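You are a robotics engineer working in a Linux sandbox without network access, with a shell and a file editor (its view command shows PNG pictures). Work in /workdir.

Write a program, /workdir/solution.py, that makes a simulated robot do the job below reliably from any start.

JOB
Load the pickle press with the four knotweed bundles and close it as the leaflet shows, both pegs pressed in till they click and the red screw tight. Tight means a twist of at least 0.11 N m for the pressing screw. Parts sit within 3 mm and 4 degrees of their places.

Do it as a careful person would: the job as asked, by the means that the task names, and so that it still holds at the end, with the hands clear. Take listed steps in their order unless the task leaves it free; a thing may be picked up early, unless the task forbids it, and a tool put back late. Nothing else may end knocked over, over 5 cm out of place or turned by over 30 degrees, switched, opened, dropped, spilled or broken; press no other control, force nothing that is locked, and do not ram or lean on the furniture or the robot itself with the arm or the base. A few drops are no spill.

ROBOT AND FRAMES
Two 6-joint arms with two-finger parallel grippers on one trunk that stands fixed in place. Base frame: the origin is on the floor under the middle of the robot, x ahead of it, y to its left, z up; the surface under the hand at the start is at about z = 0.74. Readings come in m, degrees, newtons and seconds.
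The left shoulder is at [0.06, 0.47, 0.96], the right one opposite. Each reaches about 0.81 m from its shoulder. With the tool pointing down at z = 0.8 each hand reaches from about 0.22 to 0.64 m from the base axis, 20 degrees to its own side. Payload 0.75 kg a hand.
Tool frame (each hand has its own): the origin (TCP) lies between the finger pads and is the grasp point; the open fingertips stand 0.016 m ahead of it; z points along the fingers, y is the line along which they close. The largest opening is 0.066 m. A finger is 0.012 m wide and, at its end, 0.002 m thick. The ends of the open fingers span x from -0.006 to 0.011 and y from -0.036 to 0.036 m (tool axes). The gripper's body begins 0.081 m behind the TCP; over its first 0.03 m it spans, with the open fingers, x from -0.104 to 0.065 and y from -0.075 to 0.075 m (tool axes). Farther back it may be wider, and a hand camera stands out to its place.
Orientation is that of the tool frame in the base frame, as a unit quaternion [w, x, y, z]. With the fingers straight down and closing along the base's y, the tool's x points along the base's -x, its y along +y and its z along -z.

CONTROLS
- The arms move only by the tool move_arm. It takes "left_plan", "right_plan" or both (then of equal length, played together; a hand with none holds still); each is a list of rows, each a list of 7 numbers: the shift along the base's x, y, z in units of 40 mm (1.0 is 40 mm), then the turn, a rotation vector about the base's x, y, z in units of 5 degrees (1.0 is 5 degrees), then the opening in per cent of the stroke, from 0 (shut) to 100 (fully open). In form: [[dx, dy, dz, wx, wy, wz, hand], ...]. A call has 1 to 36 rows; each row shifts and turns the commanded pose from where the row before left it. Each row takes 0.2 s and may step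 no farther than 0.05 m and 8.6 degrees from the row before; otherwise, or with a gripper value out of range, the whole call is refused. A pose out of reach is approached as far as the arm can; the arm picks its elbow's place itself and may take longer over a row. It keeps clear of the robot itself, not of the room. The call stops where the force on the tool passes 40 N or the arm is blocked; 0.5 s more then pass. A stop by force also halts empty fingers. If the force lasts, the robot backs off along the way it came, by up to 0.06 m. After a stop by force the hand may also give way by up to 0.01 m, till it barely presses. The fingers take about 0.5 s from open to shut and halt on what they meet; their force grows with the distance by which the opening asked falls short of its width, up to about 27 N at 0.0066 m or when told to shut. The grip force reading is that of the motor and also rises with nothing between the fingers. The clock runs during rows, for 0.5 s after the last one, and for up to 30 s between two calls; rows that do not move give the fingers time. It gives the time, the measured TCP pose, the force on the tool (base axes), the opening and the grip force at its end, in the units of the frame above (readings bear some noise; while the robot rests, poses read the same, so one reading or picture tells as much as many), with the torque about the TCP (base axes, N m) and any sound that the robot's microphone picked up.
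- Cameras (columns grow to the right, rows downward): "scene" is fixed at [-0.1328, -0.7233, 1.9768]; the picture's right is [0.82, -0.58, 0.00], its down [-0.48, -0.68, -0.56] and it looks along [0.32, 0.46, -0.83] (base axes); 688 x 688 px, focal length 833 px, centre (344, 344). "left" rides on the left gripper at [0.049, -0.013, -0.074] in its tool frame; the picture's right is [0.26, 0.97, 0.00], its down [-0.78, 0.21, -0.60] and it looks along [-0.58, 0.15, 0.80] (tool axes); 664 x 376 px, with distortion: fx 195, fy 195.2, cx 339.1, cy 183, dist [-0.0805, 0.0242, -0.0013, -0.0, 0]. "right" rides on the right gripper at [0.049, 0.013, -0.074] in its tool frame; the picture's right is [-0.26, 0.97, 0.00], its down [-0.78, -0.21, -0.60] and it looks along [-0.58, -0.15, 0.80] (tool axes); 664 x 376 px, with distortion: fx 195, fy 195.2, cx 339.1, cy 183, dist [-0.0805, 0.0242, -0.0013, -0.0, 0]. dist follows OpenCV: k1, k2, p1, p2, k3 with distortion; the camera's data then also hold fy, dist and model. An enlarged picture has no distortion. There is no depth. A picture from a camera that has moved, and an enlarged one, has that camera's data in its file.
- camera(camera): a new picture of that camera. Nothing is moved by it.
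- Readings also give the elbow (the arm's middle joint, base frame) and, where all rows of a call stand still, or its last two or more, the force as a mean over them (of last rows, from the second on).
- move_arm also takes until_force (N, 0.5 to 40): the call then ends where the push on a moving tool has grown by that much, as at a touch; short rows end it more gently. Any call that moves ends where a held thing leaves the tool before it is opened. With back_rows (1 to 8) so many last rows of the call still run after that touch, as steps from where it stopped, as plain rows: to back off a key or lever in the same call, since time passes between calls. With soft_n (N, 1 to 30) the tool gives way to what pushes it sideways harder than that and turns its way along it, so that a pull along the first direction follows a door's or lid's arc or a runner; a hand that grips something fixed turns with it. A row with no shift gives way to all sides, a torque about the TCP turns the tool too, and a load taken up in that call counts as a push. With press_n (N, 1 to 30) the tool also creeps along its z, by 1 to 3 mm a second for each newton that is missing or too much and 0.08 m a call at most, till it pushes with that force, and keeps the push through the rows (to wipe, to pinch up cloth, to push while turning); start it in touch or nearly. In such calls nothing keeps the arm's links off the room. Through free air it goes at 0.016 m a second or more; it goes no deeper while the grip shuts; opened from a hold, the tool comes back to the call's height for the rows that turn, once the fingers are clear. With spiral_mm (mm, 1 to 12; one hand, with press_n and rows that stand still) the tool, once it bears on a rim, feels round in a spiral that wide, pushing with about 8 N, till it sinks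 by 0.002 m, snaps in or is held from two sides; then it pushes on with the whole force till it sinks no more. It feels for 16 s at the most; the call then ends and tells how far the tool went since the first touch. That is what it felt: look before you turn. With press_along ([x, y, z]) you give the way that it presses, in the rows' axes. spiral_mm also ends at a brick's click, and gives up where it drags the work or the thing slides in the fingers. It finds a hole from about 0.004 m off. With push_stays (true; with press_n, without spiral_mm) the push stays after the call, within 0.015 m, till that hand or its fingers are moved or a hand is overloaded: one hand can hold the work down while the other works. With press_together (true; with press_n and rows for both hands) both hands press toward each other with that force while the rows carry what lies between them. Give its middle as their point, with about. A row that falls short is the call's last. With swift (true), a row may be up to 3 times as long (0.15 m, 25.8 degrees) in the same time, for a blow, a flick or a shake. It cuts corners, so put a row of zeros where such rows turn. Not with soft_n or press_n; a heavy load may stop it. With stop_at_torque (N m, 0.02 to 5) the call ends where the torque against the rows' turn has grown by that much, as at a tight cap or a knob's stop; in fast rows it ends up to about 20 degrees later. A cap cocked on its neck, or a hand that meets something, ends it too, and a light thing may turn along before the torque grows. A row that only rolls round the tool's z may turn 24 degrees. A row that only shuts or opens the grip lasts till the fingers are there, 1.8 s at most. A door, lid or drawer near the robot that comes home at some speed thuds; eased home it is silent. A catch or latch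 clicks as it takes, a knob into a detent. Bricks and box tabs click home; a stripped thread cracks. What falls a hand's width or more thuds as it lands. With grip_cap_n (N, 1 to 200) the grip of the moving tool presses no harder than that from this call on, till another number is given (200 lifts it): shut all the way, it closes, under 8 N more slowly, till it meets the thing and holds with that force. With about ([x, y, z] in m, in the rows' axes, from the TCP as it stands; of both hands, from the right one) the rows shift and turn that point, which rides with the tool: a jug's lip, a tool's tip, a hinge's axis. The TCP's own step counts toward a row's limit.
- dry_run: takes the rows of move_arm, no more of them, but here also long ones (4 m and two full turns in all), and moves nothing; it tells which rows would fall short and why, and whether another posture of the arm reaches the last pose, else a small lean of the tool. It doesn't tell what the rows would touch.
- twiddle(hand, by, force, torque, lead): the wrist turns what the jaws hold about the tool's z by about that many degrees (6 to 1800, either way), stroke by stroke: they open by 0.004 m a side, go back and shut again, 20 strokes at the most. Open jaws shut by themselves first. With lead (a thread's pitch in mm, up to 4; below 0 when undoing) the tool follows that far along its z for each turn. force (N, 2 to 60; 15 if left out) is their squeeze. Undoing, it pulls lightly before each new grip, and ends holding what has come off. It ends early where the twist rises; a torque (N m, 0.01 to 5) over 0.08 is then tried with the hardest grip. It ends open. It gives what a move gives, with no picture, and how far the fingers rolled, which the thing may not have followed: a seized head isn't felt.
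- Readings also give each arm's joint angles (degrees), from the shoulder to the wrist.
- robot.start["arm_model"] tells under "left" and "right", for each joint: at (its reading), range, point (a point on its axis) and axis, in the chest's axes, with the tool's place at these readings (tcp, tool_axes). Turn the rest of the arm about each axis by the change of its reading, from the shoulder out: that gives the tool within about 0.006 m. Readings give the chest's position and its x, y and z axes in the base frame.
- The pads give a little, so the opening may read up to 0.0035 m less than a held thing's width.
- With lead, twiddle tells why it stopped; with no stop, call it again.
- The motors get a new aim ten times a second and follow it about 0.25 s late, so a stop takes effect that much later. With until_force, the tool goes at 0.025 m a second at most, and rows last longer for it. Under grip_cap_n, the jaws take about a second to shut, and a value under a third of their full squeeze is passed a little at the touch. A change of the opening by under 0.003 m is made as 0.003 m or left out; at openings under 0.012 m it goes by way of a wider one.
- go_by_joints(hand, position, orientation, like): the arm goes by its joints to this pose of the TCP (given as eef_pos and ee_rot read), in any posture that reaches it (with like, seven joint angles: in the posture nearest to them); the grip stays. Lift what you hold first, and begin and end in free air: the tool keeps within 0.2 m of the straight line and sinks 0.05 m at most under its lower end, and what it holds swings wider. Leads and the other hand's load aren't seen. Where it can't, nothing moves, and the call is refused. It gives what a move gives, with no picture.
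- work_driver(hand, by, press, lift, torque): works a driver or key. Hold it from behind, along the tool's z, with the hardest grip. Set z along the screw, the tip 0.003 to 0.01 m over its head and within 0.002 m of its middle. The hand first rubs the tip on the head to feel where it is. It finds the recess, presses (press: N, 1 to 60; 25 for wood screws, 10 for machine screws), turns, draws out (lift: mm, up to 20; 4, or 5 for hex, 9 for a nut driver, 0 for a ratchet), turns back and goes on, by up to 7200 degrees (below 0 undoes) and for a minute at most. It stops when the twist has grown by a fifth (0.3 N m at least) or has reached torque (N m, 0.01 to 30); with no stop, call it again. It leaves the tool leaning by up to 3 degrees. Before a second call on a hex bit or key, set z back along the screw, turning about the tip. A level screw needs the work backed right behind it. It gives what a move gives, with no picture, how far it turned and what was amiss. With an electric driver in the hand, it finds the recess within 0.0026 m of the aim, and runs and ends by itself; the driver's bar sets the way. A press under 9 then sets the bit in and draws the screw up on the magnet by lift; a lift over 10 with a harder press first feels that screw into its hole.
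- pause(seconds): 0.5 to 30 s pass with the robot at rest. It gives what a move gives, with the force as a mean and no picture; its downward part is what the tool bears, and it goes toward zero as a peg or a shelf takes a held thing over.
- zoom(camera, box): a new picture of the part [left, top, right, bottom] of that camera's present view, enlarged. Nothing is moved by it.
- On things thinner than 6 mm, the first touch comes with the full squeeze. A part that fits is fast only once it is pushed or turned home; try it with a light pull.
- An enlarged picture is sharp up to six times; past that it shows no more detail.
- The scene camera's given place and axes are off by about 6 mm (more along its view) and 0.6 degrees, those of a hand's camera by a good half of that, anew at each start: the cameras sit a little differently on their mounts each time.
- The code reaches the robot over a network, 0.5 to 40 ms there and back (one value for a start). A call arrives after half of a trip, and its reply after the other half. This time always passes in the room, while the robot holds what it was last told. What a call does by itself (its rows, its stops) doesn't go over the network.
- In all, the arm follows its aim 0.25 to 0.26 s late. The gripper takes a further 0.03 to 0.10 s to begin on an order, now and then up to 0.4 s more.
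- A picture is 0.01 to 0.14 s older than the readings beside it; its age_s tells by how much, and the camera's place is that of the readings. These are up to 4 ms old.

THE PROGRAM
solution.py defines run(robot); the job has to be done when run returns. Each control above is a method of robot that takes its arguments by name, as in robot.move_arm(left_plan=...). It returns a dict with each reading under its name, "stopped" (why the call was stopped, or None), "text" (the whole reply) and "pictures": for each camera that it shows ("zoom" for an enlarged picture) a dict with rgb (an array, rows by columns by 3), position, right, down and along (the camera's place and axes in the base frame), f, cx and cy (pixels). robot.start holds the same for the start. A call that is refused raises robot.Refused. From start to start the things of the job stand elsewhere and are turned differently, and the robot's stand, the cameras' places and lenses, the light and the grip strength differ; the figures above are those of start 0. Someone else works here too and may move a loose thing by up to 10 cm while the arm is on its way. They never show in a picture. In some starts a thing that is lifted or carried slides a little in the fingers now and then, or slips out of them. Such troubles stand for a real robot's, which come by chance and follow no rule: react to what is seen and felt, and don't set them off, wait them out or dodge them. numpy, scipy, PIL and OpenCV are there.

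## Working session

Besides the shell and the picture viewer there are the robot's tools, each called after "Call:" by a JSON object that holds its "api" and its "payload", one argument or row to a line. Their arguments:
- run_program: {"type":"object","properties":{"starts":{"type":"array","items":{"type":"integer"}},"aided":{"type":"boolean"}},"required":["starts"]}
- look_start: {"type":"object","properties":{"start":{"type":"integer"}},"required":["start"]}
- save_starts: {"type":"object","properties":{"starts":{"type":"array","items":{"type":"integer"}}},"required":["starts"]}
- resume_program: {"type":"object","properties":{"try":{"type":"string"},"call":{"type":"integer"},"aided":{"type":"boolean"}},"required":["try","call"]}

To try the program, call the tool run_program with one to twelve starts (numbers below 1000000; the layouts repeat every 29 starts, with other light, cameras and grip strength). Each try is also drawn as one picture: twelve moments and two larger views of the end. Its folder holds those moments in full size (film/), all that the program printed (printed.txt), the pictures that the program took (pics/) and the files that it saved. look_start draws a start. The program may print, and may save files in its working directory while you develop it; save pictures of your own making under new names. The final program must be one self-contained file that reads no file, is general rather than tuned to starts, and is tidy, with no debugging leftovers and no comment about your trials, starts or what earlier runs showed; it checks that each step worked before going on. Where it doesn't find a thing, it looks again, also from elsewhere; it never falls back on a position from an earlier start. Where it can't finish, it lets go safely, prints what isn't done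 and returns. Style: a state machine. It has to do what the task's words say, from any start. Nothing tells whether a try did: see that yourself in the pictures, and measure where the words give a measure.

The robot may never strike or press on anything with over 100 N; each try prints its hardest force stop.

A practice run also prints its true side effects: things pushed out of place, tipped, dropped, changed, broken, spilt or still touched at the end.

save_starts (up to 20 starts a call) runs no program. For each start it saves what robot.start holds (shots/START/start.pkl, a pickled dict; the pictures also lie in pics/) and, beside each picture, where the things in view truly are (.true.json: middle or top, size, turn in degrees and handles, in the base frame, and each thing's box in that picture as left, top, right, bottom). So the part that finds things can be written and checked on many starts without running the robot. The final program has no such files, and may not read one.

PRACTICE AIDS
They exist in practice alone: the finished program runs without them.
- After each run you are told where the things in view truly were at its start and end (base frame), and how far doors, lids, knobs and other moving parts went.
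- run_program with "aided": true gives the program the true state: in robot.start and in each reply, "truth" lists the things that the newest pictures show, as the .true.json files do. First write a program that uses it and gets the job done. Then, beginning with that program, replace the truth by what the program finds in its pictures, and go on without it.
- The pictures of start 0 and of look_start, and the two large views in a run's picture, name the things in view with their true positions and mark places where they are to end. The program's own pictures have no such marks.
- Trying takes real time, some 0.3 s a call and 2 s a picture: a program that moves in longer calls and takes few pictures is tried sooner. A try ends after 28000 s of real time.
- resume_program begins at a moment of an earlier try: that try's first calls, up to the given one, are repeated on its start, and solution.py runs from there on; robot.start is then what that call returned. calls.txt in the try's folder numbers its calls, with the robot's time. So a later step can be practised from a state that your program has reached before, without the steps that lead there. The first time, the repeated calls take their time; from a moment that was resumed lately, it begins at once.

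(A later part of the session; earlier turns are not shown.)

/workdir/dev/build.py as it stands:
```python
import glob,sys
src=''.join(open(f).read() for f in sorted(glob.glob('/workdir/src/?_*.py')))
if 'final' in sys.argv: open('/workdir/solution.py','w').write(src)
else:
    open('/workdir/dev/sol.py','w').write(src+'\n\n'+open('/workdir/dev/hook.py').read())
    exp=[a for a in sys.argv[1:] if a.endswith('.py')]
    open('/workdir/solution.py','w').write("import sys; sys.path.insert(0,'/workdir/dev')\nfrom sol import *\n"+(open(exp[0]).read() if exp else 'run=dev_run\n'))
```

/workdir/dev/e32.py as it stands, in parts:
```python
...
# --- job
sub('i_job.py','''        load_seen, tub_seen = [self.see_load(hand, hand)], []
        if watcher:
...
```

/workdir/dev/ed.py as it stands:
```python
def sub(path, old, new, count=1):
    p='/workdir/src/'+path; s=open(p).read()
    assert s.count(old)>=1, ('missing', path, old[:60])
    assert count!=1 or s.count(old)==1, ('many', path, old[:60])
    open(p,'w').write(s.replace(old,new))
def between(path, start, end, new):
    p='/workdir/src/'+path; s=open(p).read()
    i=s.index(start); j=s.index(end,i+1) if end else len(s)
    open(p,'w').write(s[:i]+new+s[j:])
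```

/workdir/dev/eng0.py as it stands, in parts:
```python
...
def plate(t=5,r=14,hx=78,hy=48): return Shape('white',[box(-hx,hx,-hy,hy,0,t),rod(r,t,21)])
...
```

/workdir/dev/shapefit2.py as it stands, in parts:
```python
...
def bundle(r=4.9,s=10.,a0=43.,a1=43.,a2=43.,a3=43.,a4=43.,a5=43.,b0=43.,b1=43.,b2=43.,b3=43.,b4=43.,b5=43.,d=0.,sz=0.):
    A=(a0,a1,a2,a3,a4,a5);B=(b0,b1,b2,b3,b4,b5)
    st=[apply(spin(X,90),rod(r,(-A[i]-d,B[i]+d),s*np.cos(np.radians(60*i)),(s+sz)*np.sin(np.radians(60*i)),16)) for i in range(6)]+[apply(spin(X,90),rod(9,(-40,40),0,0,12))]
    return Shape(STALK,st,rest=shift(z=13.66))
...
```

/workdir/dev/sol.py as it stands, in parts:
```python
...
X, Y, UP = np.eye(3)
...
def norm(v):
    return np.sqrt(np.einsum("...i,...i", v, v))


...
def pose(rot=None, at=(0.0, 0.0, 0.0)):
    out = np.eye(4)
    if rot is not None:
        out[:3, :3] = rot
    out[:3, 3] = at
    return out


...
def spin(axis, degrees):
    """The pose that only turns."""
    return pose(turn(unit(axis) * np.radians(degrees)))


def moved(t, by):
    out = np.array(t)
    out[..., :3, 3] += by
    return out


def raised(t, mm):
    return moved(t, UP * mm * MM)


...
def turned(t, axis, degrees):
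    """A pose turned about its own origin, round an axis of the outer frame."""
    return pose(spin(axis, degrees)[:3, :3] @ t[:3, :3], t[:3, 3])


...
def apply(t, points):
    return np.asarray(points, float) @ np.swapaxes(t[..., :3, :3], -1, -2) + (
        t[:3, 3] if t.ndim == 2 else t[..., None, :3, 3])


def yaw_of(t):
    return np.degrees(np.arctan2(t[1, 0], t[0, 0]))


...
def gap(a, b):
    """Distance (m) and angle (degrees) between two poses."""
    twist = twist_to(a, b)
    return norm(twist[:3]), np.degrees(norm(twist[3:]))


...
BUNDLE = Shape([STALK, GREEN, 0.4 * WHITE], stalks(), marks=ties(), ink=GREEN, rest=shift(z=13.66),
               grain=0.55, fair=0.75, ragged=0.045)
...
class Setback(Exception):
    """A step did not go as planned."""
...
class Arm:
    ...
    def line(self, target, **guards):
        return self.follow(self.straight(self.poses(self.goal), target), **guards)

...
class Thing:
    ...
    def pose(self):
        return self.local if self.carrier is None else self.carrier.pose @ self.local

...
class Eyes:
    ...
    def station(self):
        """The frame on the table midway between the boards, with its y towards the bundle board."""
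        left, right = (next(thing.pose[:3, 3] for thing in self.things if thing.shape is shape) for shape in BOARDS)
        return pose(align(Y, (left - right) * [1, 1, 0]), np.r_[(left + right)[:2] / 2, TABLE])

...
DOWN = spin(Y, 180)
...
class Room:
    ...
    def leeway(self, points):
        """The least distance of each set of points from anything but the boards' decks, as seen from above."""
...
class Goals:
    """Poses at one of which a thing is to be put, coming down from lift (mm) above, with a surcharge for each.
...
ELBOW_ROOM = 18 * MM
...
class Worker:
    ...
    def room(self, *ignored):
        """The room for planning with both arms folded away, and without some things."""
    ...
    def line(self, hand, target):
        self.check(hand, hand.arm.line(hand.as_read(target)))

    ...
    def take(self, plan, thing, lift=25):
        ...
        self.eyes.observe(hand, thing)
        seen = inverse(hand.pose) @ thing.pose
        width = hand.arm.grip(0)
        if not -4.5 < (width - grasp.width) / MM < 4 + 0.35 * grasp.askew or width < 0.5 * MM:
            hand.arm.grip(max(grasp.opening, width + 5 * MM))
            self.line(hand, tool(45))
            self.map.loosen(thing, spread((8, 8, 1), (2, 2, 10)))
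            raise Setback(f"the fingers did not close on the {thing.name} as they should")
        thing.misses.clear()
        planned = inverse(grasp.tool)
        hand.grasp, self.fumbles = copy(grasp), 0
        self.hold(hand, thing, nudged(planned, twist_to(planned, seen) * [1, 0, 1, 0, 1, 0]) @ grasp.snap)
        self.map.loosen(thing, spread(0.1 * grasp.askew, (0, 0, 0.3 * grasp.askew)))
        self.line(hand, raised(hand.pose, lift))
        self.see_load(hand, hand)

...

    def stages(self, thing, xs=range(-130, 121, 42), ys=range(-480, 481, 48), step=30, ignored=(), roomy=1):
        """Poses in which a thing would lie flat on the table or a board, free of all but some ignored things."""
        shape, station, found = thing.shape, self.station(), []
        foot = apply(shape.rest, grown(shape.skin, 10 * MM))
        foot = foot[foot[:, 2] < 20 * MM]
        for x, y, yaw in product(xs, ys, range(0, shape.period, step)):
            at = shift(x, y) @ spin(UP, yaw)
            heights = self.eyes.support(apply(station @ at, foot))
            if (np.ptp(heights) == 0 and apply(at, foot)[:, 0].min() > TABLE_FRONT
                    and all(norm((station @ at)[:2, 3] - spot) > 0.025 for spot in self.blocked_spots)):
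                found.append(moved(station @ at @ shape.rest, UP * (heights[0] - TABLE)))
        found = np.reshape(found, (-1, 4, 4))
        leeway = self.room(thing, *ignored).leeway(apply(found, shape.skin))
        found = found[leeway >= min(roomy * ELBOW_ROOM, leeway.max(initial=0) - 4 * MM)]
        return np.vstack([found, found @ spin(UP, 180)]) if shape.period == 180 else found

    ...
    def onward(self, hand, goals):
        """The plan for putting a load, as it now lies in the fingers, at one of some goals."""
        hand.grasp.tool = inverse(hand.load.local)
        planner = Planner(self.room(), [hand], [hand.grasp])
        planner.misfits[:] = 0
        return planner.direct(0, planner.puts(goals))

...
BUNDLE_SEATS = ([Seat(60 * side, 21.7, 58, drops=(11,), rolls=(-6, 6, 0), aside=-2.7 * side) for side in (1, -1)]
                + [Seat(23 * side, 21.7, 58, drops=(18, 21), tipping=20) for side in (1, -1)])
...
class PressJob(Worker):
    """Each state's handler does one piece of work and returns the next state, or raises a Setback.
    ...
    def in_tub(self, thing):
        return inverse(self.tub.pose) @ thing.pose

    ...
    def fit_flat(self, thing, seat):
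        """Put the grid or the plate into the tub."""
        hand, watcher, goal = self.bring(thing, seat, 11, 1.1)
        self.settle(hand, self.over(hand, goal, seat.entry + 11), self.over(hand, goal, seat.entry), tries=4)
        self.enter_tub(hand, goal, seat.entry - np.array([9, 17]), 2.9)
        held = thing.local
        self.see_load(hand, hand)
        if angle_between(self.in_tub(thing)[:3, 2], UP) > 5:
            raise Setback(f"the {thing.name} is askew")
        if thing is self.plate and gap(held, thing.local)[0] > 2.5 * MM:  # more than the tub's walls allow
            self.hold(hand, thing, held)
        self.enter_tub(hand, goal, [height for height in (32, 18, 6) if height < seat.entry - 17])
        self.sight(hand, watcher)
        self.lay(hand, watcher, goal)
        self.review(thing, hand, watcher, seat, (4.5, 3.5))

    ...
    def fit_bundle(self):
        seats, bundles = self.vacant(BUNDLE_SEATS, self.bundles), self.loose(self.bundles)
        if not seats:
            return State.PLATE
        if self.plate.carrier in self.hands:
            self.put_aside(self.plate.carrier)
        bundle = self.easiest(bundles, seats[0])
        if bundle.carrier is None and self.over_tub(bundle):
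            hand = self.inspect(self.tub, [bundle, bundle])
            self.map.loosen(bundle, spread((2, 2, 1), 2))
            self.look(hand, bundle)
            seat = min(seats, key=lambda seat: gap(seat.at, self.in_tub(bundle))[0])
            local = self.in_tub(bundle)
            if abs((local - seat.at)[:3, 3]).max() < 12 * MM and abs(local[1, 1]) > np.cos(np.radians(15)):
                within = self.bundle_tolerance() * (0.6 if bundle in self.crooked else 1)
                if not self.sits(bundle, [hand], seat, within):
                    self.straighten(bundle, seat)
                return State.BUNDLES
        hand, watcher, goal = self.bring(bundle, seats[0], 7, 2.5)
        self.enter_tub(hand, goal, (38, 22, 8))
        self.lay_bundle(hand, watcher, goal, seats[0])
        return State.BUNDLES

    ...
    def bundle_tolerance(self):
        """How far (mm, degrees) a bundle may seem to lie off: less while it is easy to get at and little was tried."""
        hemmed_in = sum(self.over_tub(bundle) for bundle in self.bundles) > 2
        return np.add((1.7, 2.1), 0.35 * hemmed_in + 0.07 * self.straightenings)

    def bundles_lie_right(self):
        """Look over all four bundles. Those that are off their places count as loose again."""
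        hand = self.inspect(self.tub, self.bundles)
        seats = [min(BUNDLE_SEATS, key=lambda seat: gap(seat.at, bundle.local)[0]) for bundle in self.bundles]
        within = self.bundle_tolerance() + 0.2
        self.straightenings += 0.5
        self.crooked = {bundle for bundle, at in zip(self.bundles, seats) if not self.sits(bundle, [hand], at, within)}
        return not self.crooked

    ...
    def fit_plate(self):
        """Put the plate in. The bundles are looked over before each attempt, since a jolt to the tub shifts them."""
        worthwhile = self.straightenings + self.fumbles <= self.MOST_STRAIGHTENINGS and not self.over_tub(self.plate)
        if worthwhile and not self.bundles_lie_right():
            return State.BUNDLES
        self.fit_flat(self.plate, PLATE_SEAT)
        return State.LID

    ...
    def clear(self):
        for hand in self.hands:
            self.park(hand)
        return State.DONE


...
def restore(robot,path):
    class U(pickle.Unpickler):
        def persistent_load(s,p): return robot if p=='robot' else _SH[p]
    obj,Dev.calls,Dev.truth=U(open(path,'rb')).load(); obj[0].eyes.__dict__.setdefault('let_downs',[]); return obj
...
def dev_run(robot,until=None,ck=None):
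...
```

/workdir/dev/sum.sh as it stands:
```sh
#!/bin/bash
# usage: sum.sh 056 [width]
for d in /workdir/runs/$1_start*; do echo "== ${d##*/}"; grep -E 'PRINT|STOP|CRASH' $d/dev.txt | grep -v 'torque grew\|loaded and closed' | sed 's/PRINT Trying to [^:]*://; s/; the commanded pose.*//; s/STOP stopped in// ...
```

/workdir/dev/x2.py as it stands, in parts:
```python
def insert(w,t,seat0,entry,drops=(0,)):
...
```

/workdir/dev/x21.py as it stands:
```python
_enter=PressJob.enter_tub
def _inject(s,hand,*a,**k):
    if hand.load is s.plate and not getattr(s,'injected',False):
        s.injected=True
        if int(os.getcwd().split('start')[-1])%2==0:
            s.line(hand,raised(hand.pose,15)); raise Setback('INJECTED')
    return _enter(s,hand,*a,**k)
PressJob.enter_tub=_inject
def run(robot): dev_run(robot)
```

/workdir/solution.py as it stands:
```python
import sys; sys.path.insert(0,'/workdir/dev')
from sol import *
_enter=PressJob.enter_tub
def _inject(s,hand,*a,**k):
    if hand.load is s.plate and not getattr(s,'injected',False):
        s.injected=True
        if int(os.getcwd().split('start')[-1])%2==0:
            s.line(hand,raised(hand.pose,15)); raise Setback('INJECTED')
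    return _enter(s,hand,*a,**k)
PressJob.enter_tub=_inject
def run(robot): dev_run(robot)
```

```bash
cd /workdir; grep -n "^class Thing" -A34 src/e_map.py; sed -n 340,360p src/h_skills.py
```

```text
5:class Thing:
6-    """Something on the table. Its pose is relative to its carrier (a hand or another thing) if it has one."""
7-
8-    def __init__(self, name, shape):
9-        self.name, self.shape = name, shape
10-        self.carrier, self.local = None, None
11-        self.last_seen, self.misses = None, []
12-
13-    @property
14-    def pose(self):
15-        return self.local if self.carrier is None else self.carrier.pose @ self.local
16-
17-    @property
18-    def known(self):
19-        return self.local is not None and (self.carrier is None or self.carrier.known)
20-
21-    @property
22-    def root(self):
23-        """The hand or loose thing with which it moves."""
24-        return self if self.carrier is None else getattr(self.carrier, "root", self.carrier)
25-
26-
27-class Camera:
28-    """A camera whose readings are off by `local`: a turn about, and a shift of, the frame that it rides on."""
29-
30-    known, carrier = True, None
31-
32-    def __init__(self, robot, name, read):
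33-        self.robot, self.name, self.read = robot, name, read
34-        self.lens = robot.start["pictures"][name]
35-        self.size = np.array(self.lens["rgb"].shape[1::-1])
36-        self.mount = inverse(read) @ camera_pose(self.lens)
37-        self.local = np.eye(4)
38-
39-    def true(self, read):
        planner = Planner(self.room(), [hand], [hand.grasp])
        planner.misfits[:] = 0
        return planner.direct(0, planner.puts(goals))

    def put_aside(self, hand):
        """Set a load down near the middle of the table: flat if that can be done, or else from an upright hand."""
        load = hand.load
        upright = pose((DOWN @ load.local)[:3, :3])
        rise = -apply(upright, load.shape.points)[:, 2].min() - load.shape.rest[2, 3]
        for flat, pitch in ((True, 48), (True, 24), (False, 48)):
            places = self.stages(load, range(-130, 121, pitch * 7 // 8), range(-480, 481, pitch), roomy=pitch / 48)
            if not flat:
                places = np.reshape([moved(spin(UP, yaw_of(at)) @ upright, at[:3, 3] + rise * UP) for at in places],
                                    (-1, 4, 4))
            plan = self.onward(hand, Goals(places, surcharges=8 * norm(places[:, :2, 3] - self.station()[:2, 3])))
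            if np.isfinite(plan.cost):
                return self.set_down(hand, places[plan.choice])
        raise Setback(f"there is no place to put the {load.name} down")

    def put_down_here(self, hand):
        """Lower a load onto whatever is under it."""
```

```bash
cd /workdir/dev; cat > e33.py <<'E'
from ed import *
sub('e_map.py','self.last_seen, self.misses = None, []','self.last_seen, self.taken_from, self.misses = None, None, []')
sub('h_skills.py','step=30, ignored=(), roomy=1):','step=30, ignored=(), gap=ELBOW_ROOM):')
sub('h_skills.py','min(roomy * ELBOW_ROOM, leeway.max','min(gap, leeway.max')
sub('h_skills.py','step=30, ignored=(), gap=ELBOW_ROOM):','step=30, ignored=(), room=ELBOW_ROOM):')
sub('h_skills.py','min(gap, leeway.max','min(room, leeway.max')
between('h_skills.py','''    def put_aside(self, hand):
''','''            plan = self.onward(hand, Goals(places,''','''    def is_free(self, thing, at):
        return self.room(thing).leeway(apply(at, thing.shape.skin)) > 0

    def resting_places(self, load):
        """Sets of poses for a load, the best first: flat, flat in a nook, from an upright hand, where it came from."""
        shape, stages = load.shape, self.stages(load)
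        yield stages
        yield self.stages(load, range(-130, 121, 21), range(-480, 481, 24), room=ELBOW_ROOM / 2)
        upright = pose((DOWN @ load.local)[:3, :3])
        rise = -apply(upright, shape.points)[:, 2].min() - shape.rest[2, 3]
        yield np.reshape([moved(spin(UP, yaw_of(at)) @ upright, at[:3, 3] + rise * UP) for at in stages], (-1, 4, 4))
        if load.taken_from is not None and self.is_free(load, load.taken_from):
            yield np.array([turned(load.taken_from, UP, yaw) for yaw in range(0, 360, shape.period)])

    def put_aside(self, hand):
        """Set a load down at a free place, as near the middle of the table as may be."""
        load = hand.load
        for places in self.resting_places(load):
''')
sub('h_skills.py','''        thing.misses.clear()
''','''        thing.misses.clear()
        if self.is_free(thing, thing.pose):
            thing.taken_from = thing.pose
''')
sub('i_job.py','''        if self.plate.carrier in self.hands:
            self.put_aside(self.plate.carrier)
''','')
sub('i_job.py','''        if worthwhile and not self.bundles_lie_right():
''','''        if worthwhile and not self.bundles_lie_right():
            if self.plate.carrier:
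                self.put_aside(self.plate.carrier)
''')
between('i_job.py','''        seats = [min(BUNDLE_SEATS, key=lambda seat: gap(seat.at, bundle.local)[0])''','''        self.straightenings += 0.5''',
'''        places = [self.in_tub(bundle) for bundle in self.bundles]
        seats = [min(BUNDLE_SEATS, key=lambda seat: gap(seat.at, place)[0]) for place in places]
        within = self.bundle_tolerance() + ((0.55, 0.9) if self.plate.carrier else 0.2)
''')
sub('i_job.py','seat.entry - np.array([9, 17]), 2.9)','seat.entry - np.array([9, 17]), 3.5)')
E
python3 e33.py; cd ..; grep -n "period" src/b_shapes.py | head; grep -n "def turned" -A4 src/a_geometry.py; cat > dev/u17.py <<'E'
import sys; sys.path.insert(0,'/workdir/dev')
from sol import *
P=builtins.print
for s,a,b in ((172,'PLATE_430','BUNDLES_488'),(173,'PLATE_760','BUNDLES_817'),(180,'PLATE_379','BUNDLES_445')):
    old=restore(None,'runs/088_start%d/ck_%s.pkl'%(s,a))[0]
    job=restore(None,'runs/088_start%d/ck_%s.pkl'%(s,b))[0]
    P(old.is_free(old.plate,old.plate.pose))
    job.plate.taken_from=old.plate.pose; hand=job.plate.carrier
    for places in job.resting_places(job.plate):
        P(s,len(places),job.onward(hand,Goals(places,surcharges=8*norm(places[:,:2,3]-job.station()[:2,3]))).cost)
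E
python3 dev/build.py dev/x21.py; python3 dev/u17.py
```

```text
55:    rest: its pose when it lies on a surface at height 0; period: yaw after which it looks the same
62:    def __init__(self, tones, solids, holes=(), marks=np.zeros((0, 3, 3)), ink=WHITE, rest=np.eye(4), period=180,
67:        self.rest, self.period, self.grain, self.fair, self.ragged = rest, period, grain * MM, fair, ragged
147:            rest=shift(z=10) @ spin(X, 90), period=360, grain=0.25, fair=0.75, glance=[3 * WHITE, -1.5 * WHITE])
150:              rest=shift(z=13) @ spin(X, 90), period=360, grain=0.4, fair=0.8)
154:                    period=360, unseen=[rod(radius, (8, top), 123, y) for y, radius, _, top in SOCKETS],
157:LEAFLET = Shape(WHITE, [block(210, (0, 303), (-2, 0))], rest=spin(X, 61), period=360,
81:def turned(t, axis, degrees):
82-    """A pose turned about its own origin, round an axis of the outer frame."""
83-    return pose(spin(axis, degrees)[:3, :3] @ t[:3, :3], t[:3, 3])
84-
85-
True
172 28 inf
172 84 inf
172 28 inf
172 2 2.4489609784474258
True
173 30 inf
173 122 inf
173 30 inf
173 2 5.736201197191969
True
180 28 inf
180 92 inf
180 28 inf
180 2 2.3089164228789856
```

```bash
cd /workdir; cat > dev/x22.py <<'E'
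_enter=PressJob.enter_tub
def _inject(s,hand,*a,**k):
    if hand.load is s.plate and not getattr(s,'injected',False):
        s.injected=True
        if int(os.getcwd().split('start')[-1])%2==0:
            s.line(hand,raised(hand.pose,15)); s.strict=True; raise Setback('INJECTED')
    return _enter(s,hand,*a,**k)
PressJob.enter_tub=_inject
_sits=PressJob.sits
def _s(s,t,c,seat,within):
    if getattr(s,'strict',False) and t.shape is BUNDLE: s.strict=False; within=(0,0)
    return _sits(s,t,c,seat,within)
PressJob.sits=_s
def run(robot): dev_run(robot)
E
python3 dev/build.py dev/x22.py
```

```text
(no output)
```

Call:
{"api": "run_program", "payload": {
  "starts": [172,173,180,175,177,179,181,182,183,184,186,188],
  "aided": true
}}

```text
start 172: the program ran to its end; ended at 1267 s after 893 calls; force stops 0; side effects: none; picture: runs/089_start172/film.png
truly, at the start (base frame, m): pickle press tub middle [0.419, 0.112, 0.773], turned -95.0 degrees; drain grid middle [0.484, 0.292, 0.761], turned 178.0 degrees; knotweed bundle middle [0.322, 0.514, 0.76], turned -168.0 degrees; knotweed bundle middle [0.383, 0.443, 0.762], turned -2.0 degrees; knotweed bundle middle [0.437, 0.439, 0.762], turned 1.0 degrees; knotweed bundle middle [0.64, 0.524, 0.754], turned 68.0 degrees; pressing plate middle [0.372, -0.08, 0.758], turned 2.0 degrees; pickle press lid middle [0.376, -0.2, 0.761], turned 2.0 degrees; locking peg middle [0.492, -0.421, 0.75], turned -23.0 degrees; locking peg middle [0.668, -0.151, 0.75], turned -125.0 degrees; pressing screw middle [0.326, -0.424, 0.753], turned 119.0 degrees; pickle press board middle [0.375, -0.184, 0.754], turned -88.0 degrees; knotweed bundle board middle [0.41, 0.378, 0.744], turned -90.0 degrees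; pickle press leaflet middle [0.681, 0.153, 0.873], turned -90.0 degrees
truly, at the end (base frame, m): pickle press tub middle [0.344, 0.068, 0.773], turned 179.0 degrees; drain grid middle [0.344, 0.066, 0.757], turned 179.0 degrees; knotweed bundle middle [0.404, 0.067, 0.762], turned 0.0 degrees; knotweed bundle middle [0.283, 0.069, 0.762], turned 0.0 degrees; knotweed bundle middle [0.367, 0.069, 0.762], turned -180.0 degrees; knotweed bundle middle [0.32, 0.07, 0.762], turned -1.0 degrees; pressing plate middle [0.344, 0.069, 0.786], turned -1.0 degrees; pickle press lid middle [0.344, 0.067, 0.813], turned -1.0 degrees; locking peg middle [0.44, 0.066, 0.812], turned -96.0 degrees; locking peg middle [0.248, 0.069, 0.811], turned -44.0 degrees; pressing screw middle [0.344, 0.067, 0.821], turned 122.0 degrees; pickle press board middle [0.376, -0.184, 0.754], turned -88.0 degrees; knotweed bundle board middle [0.41, 0.378, 0.744], turned -90.0 degrees
[893] The press is loaded and closed, both pegs have clicked and the screw is tight.

start 173: the program ran to its end; ended at 1184 s after 812 calls; force stops 0; side effects: none; picture: runs/089_start173/film.png
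truly, at the start (base frame, m): pickle press tub middle [0.472, 0.084, 0.773], turned 177.0 degrees; drain grid middle [0.475, 0.267, 0.761], turned 0.0 degrees; knotweed bundle middle [0.394, 0.389, 0.762], turned 2.0 degrees; knotweed bundle middle [0.448, 0.394, 0.762], turned -2.0 degrees; knotweed bundle middle [0.502, 0.39, 0.762], turned 1.0 degrees; knotweed bundle middle [0.598, 0.371, 0.76], turned -73.0 degrees; pressing plate middle [0.524, -0.465, 0.755], turned 41.0 degrees; pickle press lid middle [0.46, -0.259, 0.761], turned 0.0 degrees; locking peg middle [0.56, -0.014, 0.75], turned -78.0 degrees; locking peg middle [0.622, -0.313, 0.75], turned -31.0 degrees; pressing screw middle [0.319, -0.46, 0.753], turned 51.0 degrees; pickle press board middle [0.46, -0.243, 0.754], turned -90.0 degrees; knotweed bundle board middle [0.475, 0.329, 0.744], turned -90.0 degrees; pickle press leaflet middle [0.727, 0.005, 0.873], turned -95.0 degrees
truly, at the end (base frame, m): pickle press tub middle [0.359, 0.086, 0.773], turned 150.0 degrees; drain grid middle [0.358, 0.086, 0.757], turned 150.0 degrees; knotweed bundle middle [0.306, 0.117, 0.762], turned -29.0 degrees; knotweed bundle middle [0.377, 0.075, 0.762], turned 150.0 degrees; knotweed bundle middle [0.34, 0.097, 0.762], turned 149.0 degrees; knotweed bundle middle [0.41, 0.057, 0.762], turned -29.0 degrees; pressing plate middle [0.359, 0.085, 0.786], turned 149.0 degrees; pickle press lid middle [0.359, 0.086, 0.813], turned -31.0 degrees; locking peg middle [0.441, 0.038, 0.811], turned -65.0 degrees; locking peg middle [0.276, 0.134, 0.812], turned -84.0 degrees; pressing screw middle [0.359, 0.086, 0.821], turned 124.0 degrees
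[812] The press is loaded and closed, both pegs have clicked and the screw is tight.

start 180: the program ran to its end; ended at 1659 s after 1242 calls; force stops 0; side effects: none; picture: runs/089_start180/film.png
truly, at the start (base frame, m): pickle press tub middle [0.486, 0.07, 0.773], turned -89.0 degrees; drain grid middle [0.46, 0.266, 0.761], turned 0.0 degrees; knotweed bundle middle [0.365, 0.474, 0.759], turned -5.0 degrees; knotweed bundle middle [0.433, 0.393, 0.762], turned -2.0 degrees; knotweed bundle middle [0.487, 0.389, 0.762], turned 1.0 degrees; knotweed bundle middle [0.62, 0.484, 0.754], turned -38.0 degrees; pressing plate middle [0.447, -0.13, 0.758], turned -3.0 degrees; pickle press lid middle [0.44, -0.249, 0.761], turned -3.0 degrees; locking peg middle [0.408, -0.466, 0.75], turned 27.0 degrees; locking peg middle [0.477, -0.376, 0.758], turned 66.0 degrees; pressing screw middle [0.314, -0.37, 0.757], turned 53.0 degrees; pickle press board middle [0.441, -0.233, 0.754], turned -93.0 degrees; knotweed bundle board middle [0.46, 0.328, 0.744], turned -90.0 degrees; pickle press leaflet middle [0.728, 0.059, 0.873], turned -93.0 degrees
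truly, at the end (base frame, m): pickle press tub middle [0.386, 0.069, 0.773], turned -19.0 degrees; drain grid middle [0.386, 0.069, 0.757], turned -19.0 degrees; knotweed bundle middle [0.33, 0.089, 0.762], turned -18.0 degrees; knotweed bundle middle [0.444, 0.049, 0.762], turned 163.0 degrees; knotweed bundle middle [0.364, 0.076, 0.762], turned -19.0 degrees; knotweed bundle middle [0.408, 0.062, 0.762], turned 162.0 degrees; pressing plate middle [0.388, 0.07, 0.786], turned -19.0 degrees; pickle press lid middle [0.387, 0.068, 0.813], turned -19.0 degrees; locking peg middle [0.477, 0.038, 0.811], turned -5.0 degrees; locking peg middle [0.295, 0.1, 0.811], turned -69.0 degrees; pressing screw middle [0.387, 0.068, 0.821], turned 120.0 degrees; pickle press board middle [0.442, -0.233, 0.754], turned -93.0 degrees
[1242] The press is loaded and closed, both pegs have clicked and the screw is tight.

start 175: the program ran to its end; ended at 1348 s after 970 calls; force stops 0; side effects: none; picture: runs/089_start175/film.png
truly, at the start (base frame, m): pickle press tub middle [0.404, -0.026, 0.773], turned -180.0 degrees; drain grid middle [0.378, 0.15, 0.76], turned 117.0 degrees; knotweed bundle middle [0.518, 0.332, 0.759], turned -79.0 degrees; knotweed bundle middle [0.363, 0.35, 0.762], turned 0.0 degrees; knotweed bundle middle [0.417, 0.347, 0.762], turned 3.0 degrees; knotweed bundle middle [0.547, 0.179, 0.754], turned -165.0 degrees; pressing plate middle [0.41, -0.189, 0.758], turned 0.0 degrees; pickle press lid middle [0.41, -0.309, 0.761], turned 0.0 degrees; locking peg middle [0.622, -0.484, 0.75], turned 127.0 degrees; locking peg middle [0.477, -0.515, 0.75], turned 159.0 degrees; pressing screw middle [0.449, -0.441,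 0.761], turned -88.0 degrees; pickle press board middle [0.41, -0.293, 0.754], turned -90.0 degrees; knotweed bundle board middle [0.392, 0.286, 0.744], turned -88.0 degrees; pickle press leaflet middle [0.682, 0.005, 0.873], turned -84.0 degrees
truly, at the end (base frame, m): pickle press tub middle [0.289, 0.046, 0.773], turned 95.0 degrees; drain grid middle [0.289, 0.044, 0.757], turned 95.0 degrees; knotweed bundle middle [0.295, -0.016, 0.762], turned -86.0 degrees; knotweed bundle middle [0.283, 0.108, 0.762], turned -84.0 degrees; knotweed bundle middle [0.291, 0.022, 0.762], turned -84.0 degrees; knotweed bundle middle [0.286, 0.068, 0.762], turned -84.0 degrees; pressing plate middle [0.29, 0.045, 0.786], turned -86.0 degrees; pickle press lid middle [0.289, 0.046, 0.813], turned -86.0 degrees; locking peg middle [0.281, 0.141, 0.811], turned -42.0 degrees; locking peg middle [0.298, -0.05, 0.811], turned -70.0 degrees; pressing screw middle [0.289, 0.046, 0.821], turned -158.0 degrees; knotweed bundle board middle [0.392, 0.286, 0.744], turned -88.0 degrees; pickle press board middle [0.41, -0.293, 0.754], turned -90.0 degrees
[970] The press is loaded and closed, both pegs have clicked and the screw is tight.

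start 177: the program ran to its end; ended at 1145 s after 784 calls; force stops 0; side effects: none; picture: runs/089_start177/film.png
truly, at the start (base frame, m): pickle press tub middle [0.464, 0.107, 0.773], turned 6.0 degrees; drain grid middle [0.47, 0.318, 0.761], turned -94.0 degrees; knotweed bundle middle [0.329, 0.24, 0.754], turned 157.0 degrees; knotweed bundle middle [0.433, 0.493, 0.762], turned -2.0 degrees; knotweed bundle middle [0.487, 0.489, 0.762], turned 1.0 degrees; knotweed bundle middle [0.587, 0.434, 0.759], turned 66.0 degrees; pressing plate middle [0.476, -0.034, 0.758], turned 2.0 degrees; pickle press lid middle [0.479, -0.154, 0.761], turned 2.0 degrees; locking peg middle [0.318, -0.257, 0.75], turned 142.0 degrees; locking peg middle [0.488, -0.246, 0.758], turned -48.0 degrees; pressing screw middle [0.599, -0.35, 0.753], turned 112.0 degrees; pickle press board middle [0.479, -0.138, 0.754], turned -88.0 degrees
truly, at the end (base frame, m): pickle press tub middle [0.426, 0.11, 0.773], turned -17.0 degrees; drain grid middle [0.424, 0.11, 0.757], turned -17.0 degrees; knotweed bundle middle [0.368, 0.128, 0.762], turned 164.0 degrees; knotweed bundle middle [0.482, 0.092, 0.762], turned 163.0 degrees; knotweed bundle middle [0.403, 0.118, 0.762], turned -18.0 degrees; pressing plate middle [0.426, 0.111, 0.786], turned -17.0 degrees; pickle press lid middle [0.426, 0.11, 0.813], turned -18.0 degrees; locking peg middle [0.517, 0.081, 0.811], turned -107.0 degrees; locking peg middle [0.334, 0.138, 0.811], turned -124.0 degrees; pressing screw middle [0.426, 0.11, 0.821], turned 178.0 degrees
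[784] The press is loaded and closed, both pegs have clicked and the screw is tight.

start 179: the program ran to its end; ended at 1345 s after 943 calls; force stops 0; side effects: none; picture: runs/089_start179/film.png
truly, at the start (base frame, m): pickle press tub middle [0.488, 0.009, 0.773], turned -4.0 degrees; drain grid middle [0.446, 0.193, 0.76], turned 101.0 degrees; knotweed bundle middle [0.396, 0.39, 0.762], turned 5.0 degrees; knotweed bundle middle [0.45, 0.398, 0.762], turned 1.0 degrees; knotweed bundle middle [0.504, 0.396, 0.762], turned 4.0 degrees; knotweed bundle middle [0.598, 0.422, 0.76], turned -70.0 degrees; pressing plate middle [0.425, -0.126, 0.758], turned 177.0 degrees; pickle press lid middle [0.461, -0.25, 0.761], turned -3.0 degrees; locking peg middle [0.566, -0.44, 0.75], turned -51.0 degrees; locking peg middle [0.308, -0.437, 0.75], turned 96.0 degrees; pressing screw middle [0.632, -0.376, 0.753], turned 113.0 degrees; pickle press board middle [0.461, -0.234, 0.754], turned -93.0 degrees; knotweed bundle board middle [0.48, 0.334, 0.744], turned -87.0 degrees; pickle press leaflet middle [0.729, 0.012, 0.873], turned -86.0 degrees
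truly, at the end (base frame, m): pickle press tub middle [0.366, 0.082, 0.773], turned -95.0 degrees; drain grid middle [0.366, 0.082, 0.757], turned 85.0 degrees; knotweed bundle middle [0.371, 0.14, 0.762], turned -94.0 degrees; knotweed bundle middle [0.362, 0.022, 0.762], turned 86.0 degrees; knotweed bundle middle [0.364, 0.057, 0.762], turned -95.0 degrees; pressing plate middle [0.367, 0.082, 0.786], turned 85.0 degrees; pickle press lid middle [0.367, 0.081, 0.813], turned -95.0 degrees; locking peg middle [0.374, 0.178, 0.812], turned -142.0 degrees; locking peg middle [0.358, -0.014, 0.811], turned -154.0 degrees; pressing screw middle [0.367, 0.081, 0.821], turned 115.0 degrees; pickle press board middle [0.461, -0.234, 0.754], turned -93.0 degrees
[943] The press is loaded and closed, both pegs have clicked and the screw is tight.

start 181: the program ran to its end; ended at 1246 s after 872 calls; force stops 0; side effects: none; picture: runs/089_start181/film.png
truly, at the start (base frame, m): pickle press tub middle [0.451, 0.046, 0.773], turned -12.0 degrees; drain grid middle [0.46, 0.266, 0.761], turned 0.0 degrees; knotweed bundle middle [0.379, 0.388, 0.762], turned 2.0 degrees; knotweed bundle middle [0.433, 0.393, 0.762], turned -2.0 degrees; knotweed bundle middle [0.487, 0.389, 0.762], turned 1.0 degrees; knotweed bundle middle [0.663, 0.429, 0.754], turned -68.0 degrees; pressing plate middle [0.397, -0.108, 0.758], turned -3.0 degrees; pickle press lid middle [0.437, -0.237, 0.761], turned -2.0 degrees; locking peg middle [0.599, -0.4, 0.75], turned -17.0 degrees; locking peg middle [0.327, -0.339, 0.758], turned -105.0 degrees; pressing screw middle [0.665, -0.324, 0.753], turned 172.0 degrees; pickle press board middle [0.438, -0.221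, 0.754], turned -92.0 degrees; knotweed bundle board middle [0.46, 0.328, 0.744], turned -90.0 degrees
truly, at the end (base frame, m): pickle press tub middle [0.397, 0.076, 0.773], turned -2.0 degrees; drain grid middle [0.397, 0.076, 0.757], turned -2.0 degrees; knotweed bundle middle [0.458, 0.073, 0.762], turned 177.0 degrees; knotweed bundle middle [0.373, 0.077, 0.762], turned 179.0 degrees; knotweed bundle middle [0.337, 0.079, 0.762], turned -3.0 degrees; knotweed bundle middle [0.42, 0.075, 0.762], turned 178.0 degrees; pressing plate middle [0.397, 0.074, 0.786], turned -2.0 degrees; pickle press lid middle [0.398, 0.076, 0.813], turned -3.0 degrees; locking peg middle [0.301, 0.079, 0.811], turned -100.0 degrees; locking peg middle [0.493, 0.072, 0.811], turned -97.0 degrees; pressing screw middle [0.398, 0.076, 0.821], turned 178.0 degrees; pickle press board middle [0.438, -0.221, 0.754], turned -92.0 degrees
[872] The press is loaded and closed, both pegs have clicked and the screw is tight.

start 182: the program ran to its end; ended at 1493 s after 1009 calls; force stops 0; side effects: none; picture: runs/089_start182/film.png
truly, at the start (base frame, m): pickle press tub middle [0.483, 0.029, 0.773], turned -10.0 degrees; drain grid middle [0.51, 0.216, 0.761], turned 0.0 degrees; knotweed bundle middle [0.474, 0.462, 0.754], turned -86.0 degrees; knotweed bundle middle [0.483, 0.343, 0.762], turned -2.0 degrees; knotweed bundle middle [0.537, 0.339, 0.762], turned 1.0 degrees; knotweed bundle middle [0.74, 0.381, 0.754], turned -158.0 degrees; pressing plate middle [0.511, -0.149, 0.758], turned -6.0 degrees; pickle press lid middle [0.5, -0.269, 0.761], turned -6.0 degrees; locking peg middle [0.486, -0.475, 0.75], turned -179.0 degrees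; locking peg middle [0.361, -0.472, 0.75], turned -3.0 degrees; pressing screw middle [0.606, -0.518, 0.753], turned 135.0 degrees; pickle press board middle [0.501, -0.253, 0.754], turned -96.0 degrees; knotweed bundle board middle [0.51, 0.278, 0.744], turned -90.0 degrees
truly, at the end (base frame, m): pickle press tub middle [0.403, 0.045, 0.773], turned -94.0 degrees; drain grid middle [0.402, 0.045, 0.757], turned 86.0 degrees; knotweed bundle middle [0.407, 0.103, 0.762], turned -94.0 degrees; knotweed bundle middle [0.4, -0.017, 0.762], turned 86.0 degrees; knotweed bundle middle [0.404, 0.067, 0.762], turned 86.0 degrees; knotweed bundle middle [0.401, 0.022, 0.762], turned 87.0 degrees; pressing plate middle [0.403, 0.044, 0.786], turned -94.0 degrees; pickle press lid middle [0.403, 0.045, 0.813], turned -94.0 degrees; locking peg middle [0.409, 0.141, 0.811], turned -149.0 degrees; locking peg middle [0.397, -0.051, 0.811], turned -178.0 degrees; pressing screw middle [0.403, 0.045, 0.821], turned 102.0 degrees
[1009] The press is loaded and closed, both pegs have clicked and the screw is tight.

start 183: the program ran to its end; ended at 1290 s after 855 calls; force stops 0; side effects: none; picture: runs/089_start183/film.png
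truly, at the start (base frame, m): pickle press tub middle [0.477, 0.073, 0.773], turned -179.0 degrees; drain grid middle [0.46, 0.266, 0.761], turned 0.0 degrees; knotweed bundle middle [0.366, 0.486, 0.758], turned -29.0 degrees; knotweed bundle middle [0.417, 0.377, 0.762], turned 20.0 degrees; knotweed bundle middle [0.487, 0.389, 0.762], turned 1.0 degrees; knotweed bundle middle [0.587, 0.24, 0.754], turned -2.0 degrees; pressing plate middle [0.423, -0.095, 0.758], turned -134.0 degrees; pickle press lid middle [0.452, -0.258, 0.761], turned 0.0 degrees; locking peg middle [0.296, -0.345, 0.75], turned 23.0 degrees; locking peg middle [0.738, -0.229, 0.75], turned 72.0 degrees; pressing screw middle [0.491, -0.424, 0.751], turned -125.0 degrees; knotweed bundle board middle [0.46, 0.328, 0.744], turned -90.0 degrees; pickle press board middle [0.452, -0.242, 0.754], turned -90.0 degrees; pickle press leaflet middle [0.726, 0.027, 0.873], turned -93.0 degrees
truly, at the end (base frame, m): pickle press tub middle [0.356, 0.069, 0.773], turned 93.0 degrees; drain grid middle [0.356, 0.07, 0.757], turned 93.0 degrees; knotweed bundle middle [0.354, 0.129, 0.762], turned 93.0 degrees; knotweed bundle middle [0.359, 0.009, 0.762], turned 95.0 degrees; knotweed bundle middle [0.357, 0.046, 0.762], turned -88.0 degrees; knotweed bundle middle [0.355, 0.093, 0.762], turned 93.0 degrees; pressing plate middle [0.356, 0.07, 0.786], turned -88.0 degrees; pickle press lid middle [0.357, 0.068, 0.813], turned 93.0 degrees; locking peg middle [0.36, -0.027, 0.811], turned 148.0 degrees; locking peg middle [0.351, 0.165, 0.811], turned -129.0 degrees; pressing screw middle [0.357, 0.068, 0.821], turned 123.0 degrees; pickle press board middle [0.452, -0.242, 0.754], turned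 -90.0 degrees
[855] The press is loaded and closed, both pegs have clicked and the screw is tight.

start 184: the program ran to its end; ended at 1725 s after 1169 calls; force stops 0; side effects: none; picture: runs/089_start184/film.png
truly, at the start (base frame, m): pickle press tub middle [0.458, -0.007, 0.773], turned -175.0 degrees; drain grid middle [0.461, 0.217, 0.761], turned -2.0 degrees; knotweed bundle middle [0.384, 0.342, 0.762], turned 0.0 degrees; knotweed bundle middle [0.438, 0.345, 0.762], turned -4.0 degrees; knotweed bundle middle [0.492, 0.339, 0.762], turned -1.0 degrees; knotweed bundle middle [0.611, 0.324, 0.754], turned -10.0 degrees; pressing plate middle [0.411, -0.163, 0.758], turned 4.0 degrees; pickle press lid middle [0.419, -0.283, 0.761], turned 4.0 degrees; locking peg middle [0.335, -0.518, 0.75], turned 83.0 degrees; locking peg middle [0.638, -0.266, 0.75], turned -149.0 degrees; pressing screw middle [0.411, -0.449, 0.753], turned 82.0 degrees; pickle press board middle [0.418, -0.267, 0.754], turned -86.0 degrees; knotweed bundle board middle [0.463, 0.279, 0.744], turned -92.0 degrees; pickle press leaflet middle [0.725, 0.01, 0.873], turned -90.0 degrees
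truly, at the end (base frame, m): pickle press tub middle [0.367, -0.028, 0.773], turned 172.0 degrees; drain grid middle [0.368, -0.028, 0.757], turned -9.0 degrees; knotweed bundle middle [0.309, -0.019, 0.762], turned -9.0 degrees; knotweed bundle middle [0.391, -0.031, 0.762], turned -7.0 degrees; knotweed bundle middle [0.345, -0.025, 0.762], turned -8.0 degrees; pressing plate middle [0.368, -0.027, 0.786], turned -9.0 degrees; pickle press lid middle [0.367, -0.027, 0.813], turned 172.0 degrees; locking peg middle [0.462, -0.042, 0.812], turned -99.0 degrees; locking peg middle [0.272, -0.014, 0.811], turned -79.0 degrees; pressing screw middle [0.367, -0.027, 0.821], turned -168.0 degrees; pickle press board middle [0.418, -0.267, 0.754], turned -86.0 degrees
[1169] The press is loaded and closed, both pegs have clicked and the screw is tight.

start 186: the program ran to its end; ended at 1294 s after 923 calls; force stops 0; side effects: none; picture: runs/089_start186/film.png
truly, at the start (base frame, m): pickle press tub middle [0.42, 0.105, 0.773], turned -92.0 degrees; drain grid middle [0.468, 0.291, 0.761], turned 172.0 degrees; knotweed bundle middle [0.298, 0.48, 0.762], turned 13.0 degrees; knotweed bundle middle [0.372, 0.443, 0.762], turned -3.0 degrees; knotweed bundle middle [0.426, 0.439, 0.762], turned 0.0 degrees; knotweed bundle middle [0.526, 0.482, 0.759], turned 60.0 degrees; pressing plate middle [0.416, -0.084, 0.758], turned -1.0 degrees; pickle press lid middle [0.414, -0.204, 0.761], turned -1.0 degrees; locking peg middle [0.658, -0.265, 0.75], turned -114.0 degrees; locking peg middle [0.379, -0.337, 0.758], turned 57.0 degrees; pressing screw middle [0.501, -0.418, 0.753], turned 150.0 degrees; pickle press board middle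 [0.414, -0.188, 0.754], turned -91.0 degrees; knotweed bundle board middle [0.398, 0.378, 0.744], turned -91.0 degrees; pickle press leaflet middle [0.679, 0.08, 0.873], turned -91.0 degrees
truly, at the end (base frame, m): pickle press tub middle [0.358, 0.099, 0.773], turned 161.0 degrees; drain grid middle [0.358, 0.099, 0.757], turned 162.0 degrees; knotweed bundle middle [0.336, 0.106, 0.762], turned -19.0 degrees; knotweed bundle middle [0.414, 0.077, 0.762], turned 163.0 degrees; knotweed bundle middle [0.302, 0.118, 0.762], turned -18.0 degrees; knotweed bundle middle [0.379, 0.092, 0.762], turned 162.0 degrees; pressing plate middle [0.357, 0.097, 0.786], turned -19.0 degrees; pickle press lid middle [0.358, 0.099, 0.813], turned -19.0 degrees; locking peg middle [0.267, 0.13, 0.811], turned -90.0 degrees; locking peg middle [0.449, 0.067, 0.811], turned -65.0 degrees; pressing screw middle [0.358, 0.099, 0.821], turned 176.0 degrees; pickle press board middle [0.415, -0.188, 0.754], turned -91.0 degrees; knotweed bundle board middle [0.398, 0.378, 0.744], turned -91.0 degrees
[923] The press is loaded and closed, both pegs have clicked and the screw is tight.

start 188: the program ran to its end; ended at 1581 s after 1665 calls; force stops 0; side effects: none; picture: runs/089_start188/film.png
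truly, at the start (base frame, m): pickle press tub middle [0.365, 0.089, 0.773], turned -149.0 degrees; drain grid middle [0.36, 0.266, 0.761], turned 0.0 degrees; knotweed bundle middle [0.451, 0.529, 0.754], turned 43.0 degrees; knotweed bundle middle [0.333, 0.393, 0.762], turned -2.0 degrees; knotweed bundle middle [0.387, 0.389, 0.762], turned 1.0 degrees; knotweed bundle middle [0.494, 0.401, 0.759], turned 132.0 degrees; pressing plate middle [0.363, -0.135, 0.758], turned 0.0 degrees; pickle press lid middle [0.362, -0.255, 0.761], turned 0.0 degrees; locking peg middle [0.273, -0.037, 0.75], turned -87.0 degrees; pressing screw middle [0.418, -0.443, 0.753], turned 28.0 degrees; knotweed bundle board middle [0.36, 0.328, 0.744], turned -90.0 degrees; pickle press board middle [0.362, -0.239, 0.754], turned -90.0 degrees; pickle press leaflet middle [0.631, 0.061, 0.873], turned -91.0 degrees
truly, at the end (base frame, m): pickle press tub middle [0.345, 0.077, 0.773], turned 176.0 degrees; drain grid middle [0.345, 0.077, 0.757], turned 177.0 degrees; knotweed bundle middle [0.368, 0.076, 0.762], turned 177.0 degrees; knotweed bundle middle [0.285, 0.081, 0.762], turned -3.0 degrees; knotweed bundle middle [0.321, 0.079, 0.762], turned -3.0 degrees; knotweed bundle middle [0.406, 0.073, 0.762], turned -3.0 degrees; pressing plate middle [0.344, 0.076, 0.786], turned -4.0 degrees; pickle press lid middle [0.344, 0.077, 0.813], turned 176.0 degrees; locking peg middle [0.44, 0.071, 0.811], turned -170.0 degrees; pressing screw middle [0.418, -0.443, 0.753], turned 28.0 degrees; knotweed bundle board middle [0.36, 0.328, 0.744], turned -90.0 degrees; pickle press board middle [0.362, -0.238, 0.754], turned -90.0 degrees
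[1665] Not done: press both pegs in till they click; put the screw into the lid; tighten the screw
```

```bash
cd /workdir; python3 dev/build.py final; dev/sum.sh 089 2>&1 | cut -c1-170 | grep -v "does not sit in its place" | head -90
```

```text
== 089_start172
[482 632]  INJECTED
G(0.0 -2.0 4 y0 t0) B(60.0 0.0 22 y1 t0) B(-61.0 -0.1 22 y1 t0) B(23.0 1.4 22 y1 t0) B(-24.0 1.6 22 y0 t0) 
== 089_start173
[122 178]  the grid is not where it was
G(0.9 0.5 4 y0 t0) B(61.4 -0.3 22 y1 t0) B(-21.1 0.5 22 y0 t0) B(22.0 -0.0 22 y-1 t0) B(-58.7 -0.4 22 y1 t0) 
== 089_start175
[498 621]  the bundle is not where it was
G(2.0 -0.2 4 y0 t0) B(62.3 0.6 22 y-1 t0) B(-62.3 -0.6 22 y1 t0) B(24.1 -0.1 22 y1 t0) B(-22.2 -1.1 22 y1 t123) 
== 089_start177
[382 540]  the plate caught on the tub
[417 582]  the plate caught on the tub
G(-1.9 -0.6 4 y0 t0) B(-60.7 0.3 22 y1 t0) B(58.8 -0.8 22 y0 t0) B(21.8 0.4 22 y0 t0) B(-24.3 0.9 22 y-1 t0) 
== 089_start179
[619 836]  row 2 (right hand): it sank and bears again, or is held from two sides
G(0.0 0.0 4 y0 t0) B(58.2 0.1 22 y1 t0) B(-60.1 -1.2 22 y1 t0) B(22.0 0.9 22 y0 t0) B(-25.1 -0.2 22 y0 t0) 
== 089_start180
[233 308]  the bundle is not where it was
[471 624]  INJECTED
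[689 936]  the peg did not go into its hole
[716 966]  the peg is not where it was
[729 982]  the peg is not where it was
[789 1036]  the peg is not where it was
[850 1090]  the peg is not where it was
[1082 1383]  the screw is not where it was
[1093 1403]  the fingers met something on the way to the screw
G(0.0 0.0 4 y0 t0) B(59.5 -0.7 22 y1 t0) B(-61.4 0.0 22 y2 t0) B(23.1 0.5 22 y0 t0) B(-23.1 -0.5 22 y1 t0) 
== 089_start181
[123 158]  row 6 (left hand): the held thing left the tool
[124 159]  the grid slipped out of the fingers
G(0.0 0.0 4 y0 t0) B(-61.1 0.9 22 y-1 t0) B(24.0 -0.2 22 y1 t0) B(60.1 -0.9 22 y-1 t0) B(-23.0 0.2 22 y0 t0) 
== 089_start182
[485 709]  INJECTED
[900 1301]  the screw did not find its hole
G(-0.1 1.0 4 y0 t0) B(58.1 0.1 22 y0 t0) B(-62.1 -1.3 22 y0 t0) B(22.0 0.5 22 y0 t0) B(-23.1 0.4 22 y1 t0) 
== 089_start183
[349 495]  row 5 (left hand): the held thing left the tool
[350 496]  the bundle slipped out of the fingers
[612 903]  no hand could bring the peg to its place
[640 942]  no hand could bring the peg to its place
G(-1.0 0.1 4 y0 t0) B(-60.0 1.1 22 y0 t0) B(60.1 -0.1 22 y2 t0) B(23.0 -0.2 22 y-1 t0) B(-24.0 0.3 22 y0 t0) 
== 089_start184
[263 350]  the grid is not to be made out in the fingers
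[471 632]  the fingers met something on the way to the bundle
[491 677]  the fingers met something on the way to the bundle
[560 784]  the fingers met something on the way to the bundle
[579 829]  the fingers met something on the way to the bundle
[597 865]  the fingers met something on the way to the bundle
[617 902]  the fingers met something on the way to the bundle
[717 1044]  the bundle is not where it was
[824 1191]  INJECTED
G(1.0 0.1 4 y-1 t0) B(-58.7 0.8 22 y-1 t0) B(61.4 1.6 22 y0 t0) B(24.2 0.4 22 y1 t0) B(-22.2 -0.1 22 y0 t0) 
== 089_start186
[107 146]  row 6 (left hand): the held thing left the tool
[108 147]  the grid slipped out of the fingers
[525 707]  INJECTED
[650 876]  row 2 (right hand): it sank and bears again, or is held from two sides
G(0.0 0.0 4 y1 t0) B(-23.1 -0.5 22 y0 t0) B(60.1 -2.6 22 y2 t0) B(-59.1 -0.3 22 y1 t0) B(22.1 0.2 22 y1 t0) 
== 089_start188
[545 627]  INJECTED
[566 652]  the plate met something on the way down
[726 881]  the peg is not where it was
[854 972]  not found: peg
[994 1072]  the peg is not where it was
[1105 1149]  the peg is not where it was
[1239 1245]  the peg is not where it was
[1383 1354]  not found: peg
[1439 1392]  the peg is not where it was
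[1581 1505]  not found: peg
[1664 1574]  the peg is not where it was
[1665 1581] PRINT Not done: press both pegs in till they click; put the screw into the lid; tighten the screw
G(0.0 0.0 4 y1 t0) B(23.0 0.6 22 y1 t0) B(-60.1 -0.2 22 y1 t0) B(-24.1 0.3 22 y1 t0) B(61.1 0.3 22 y1 t0) 
```

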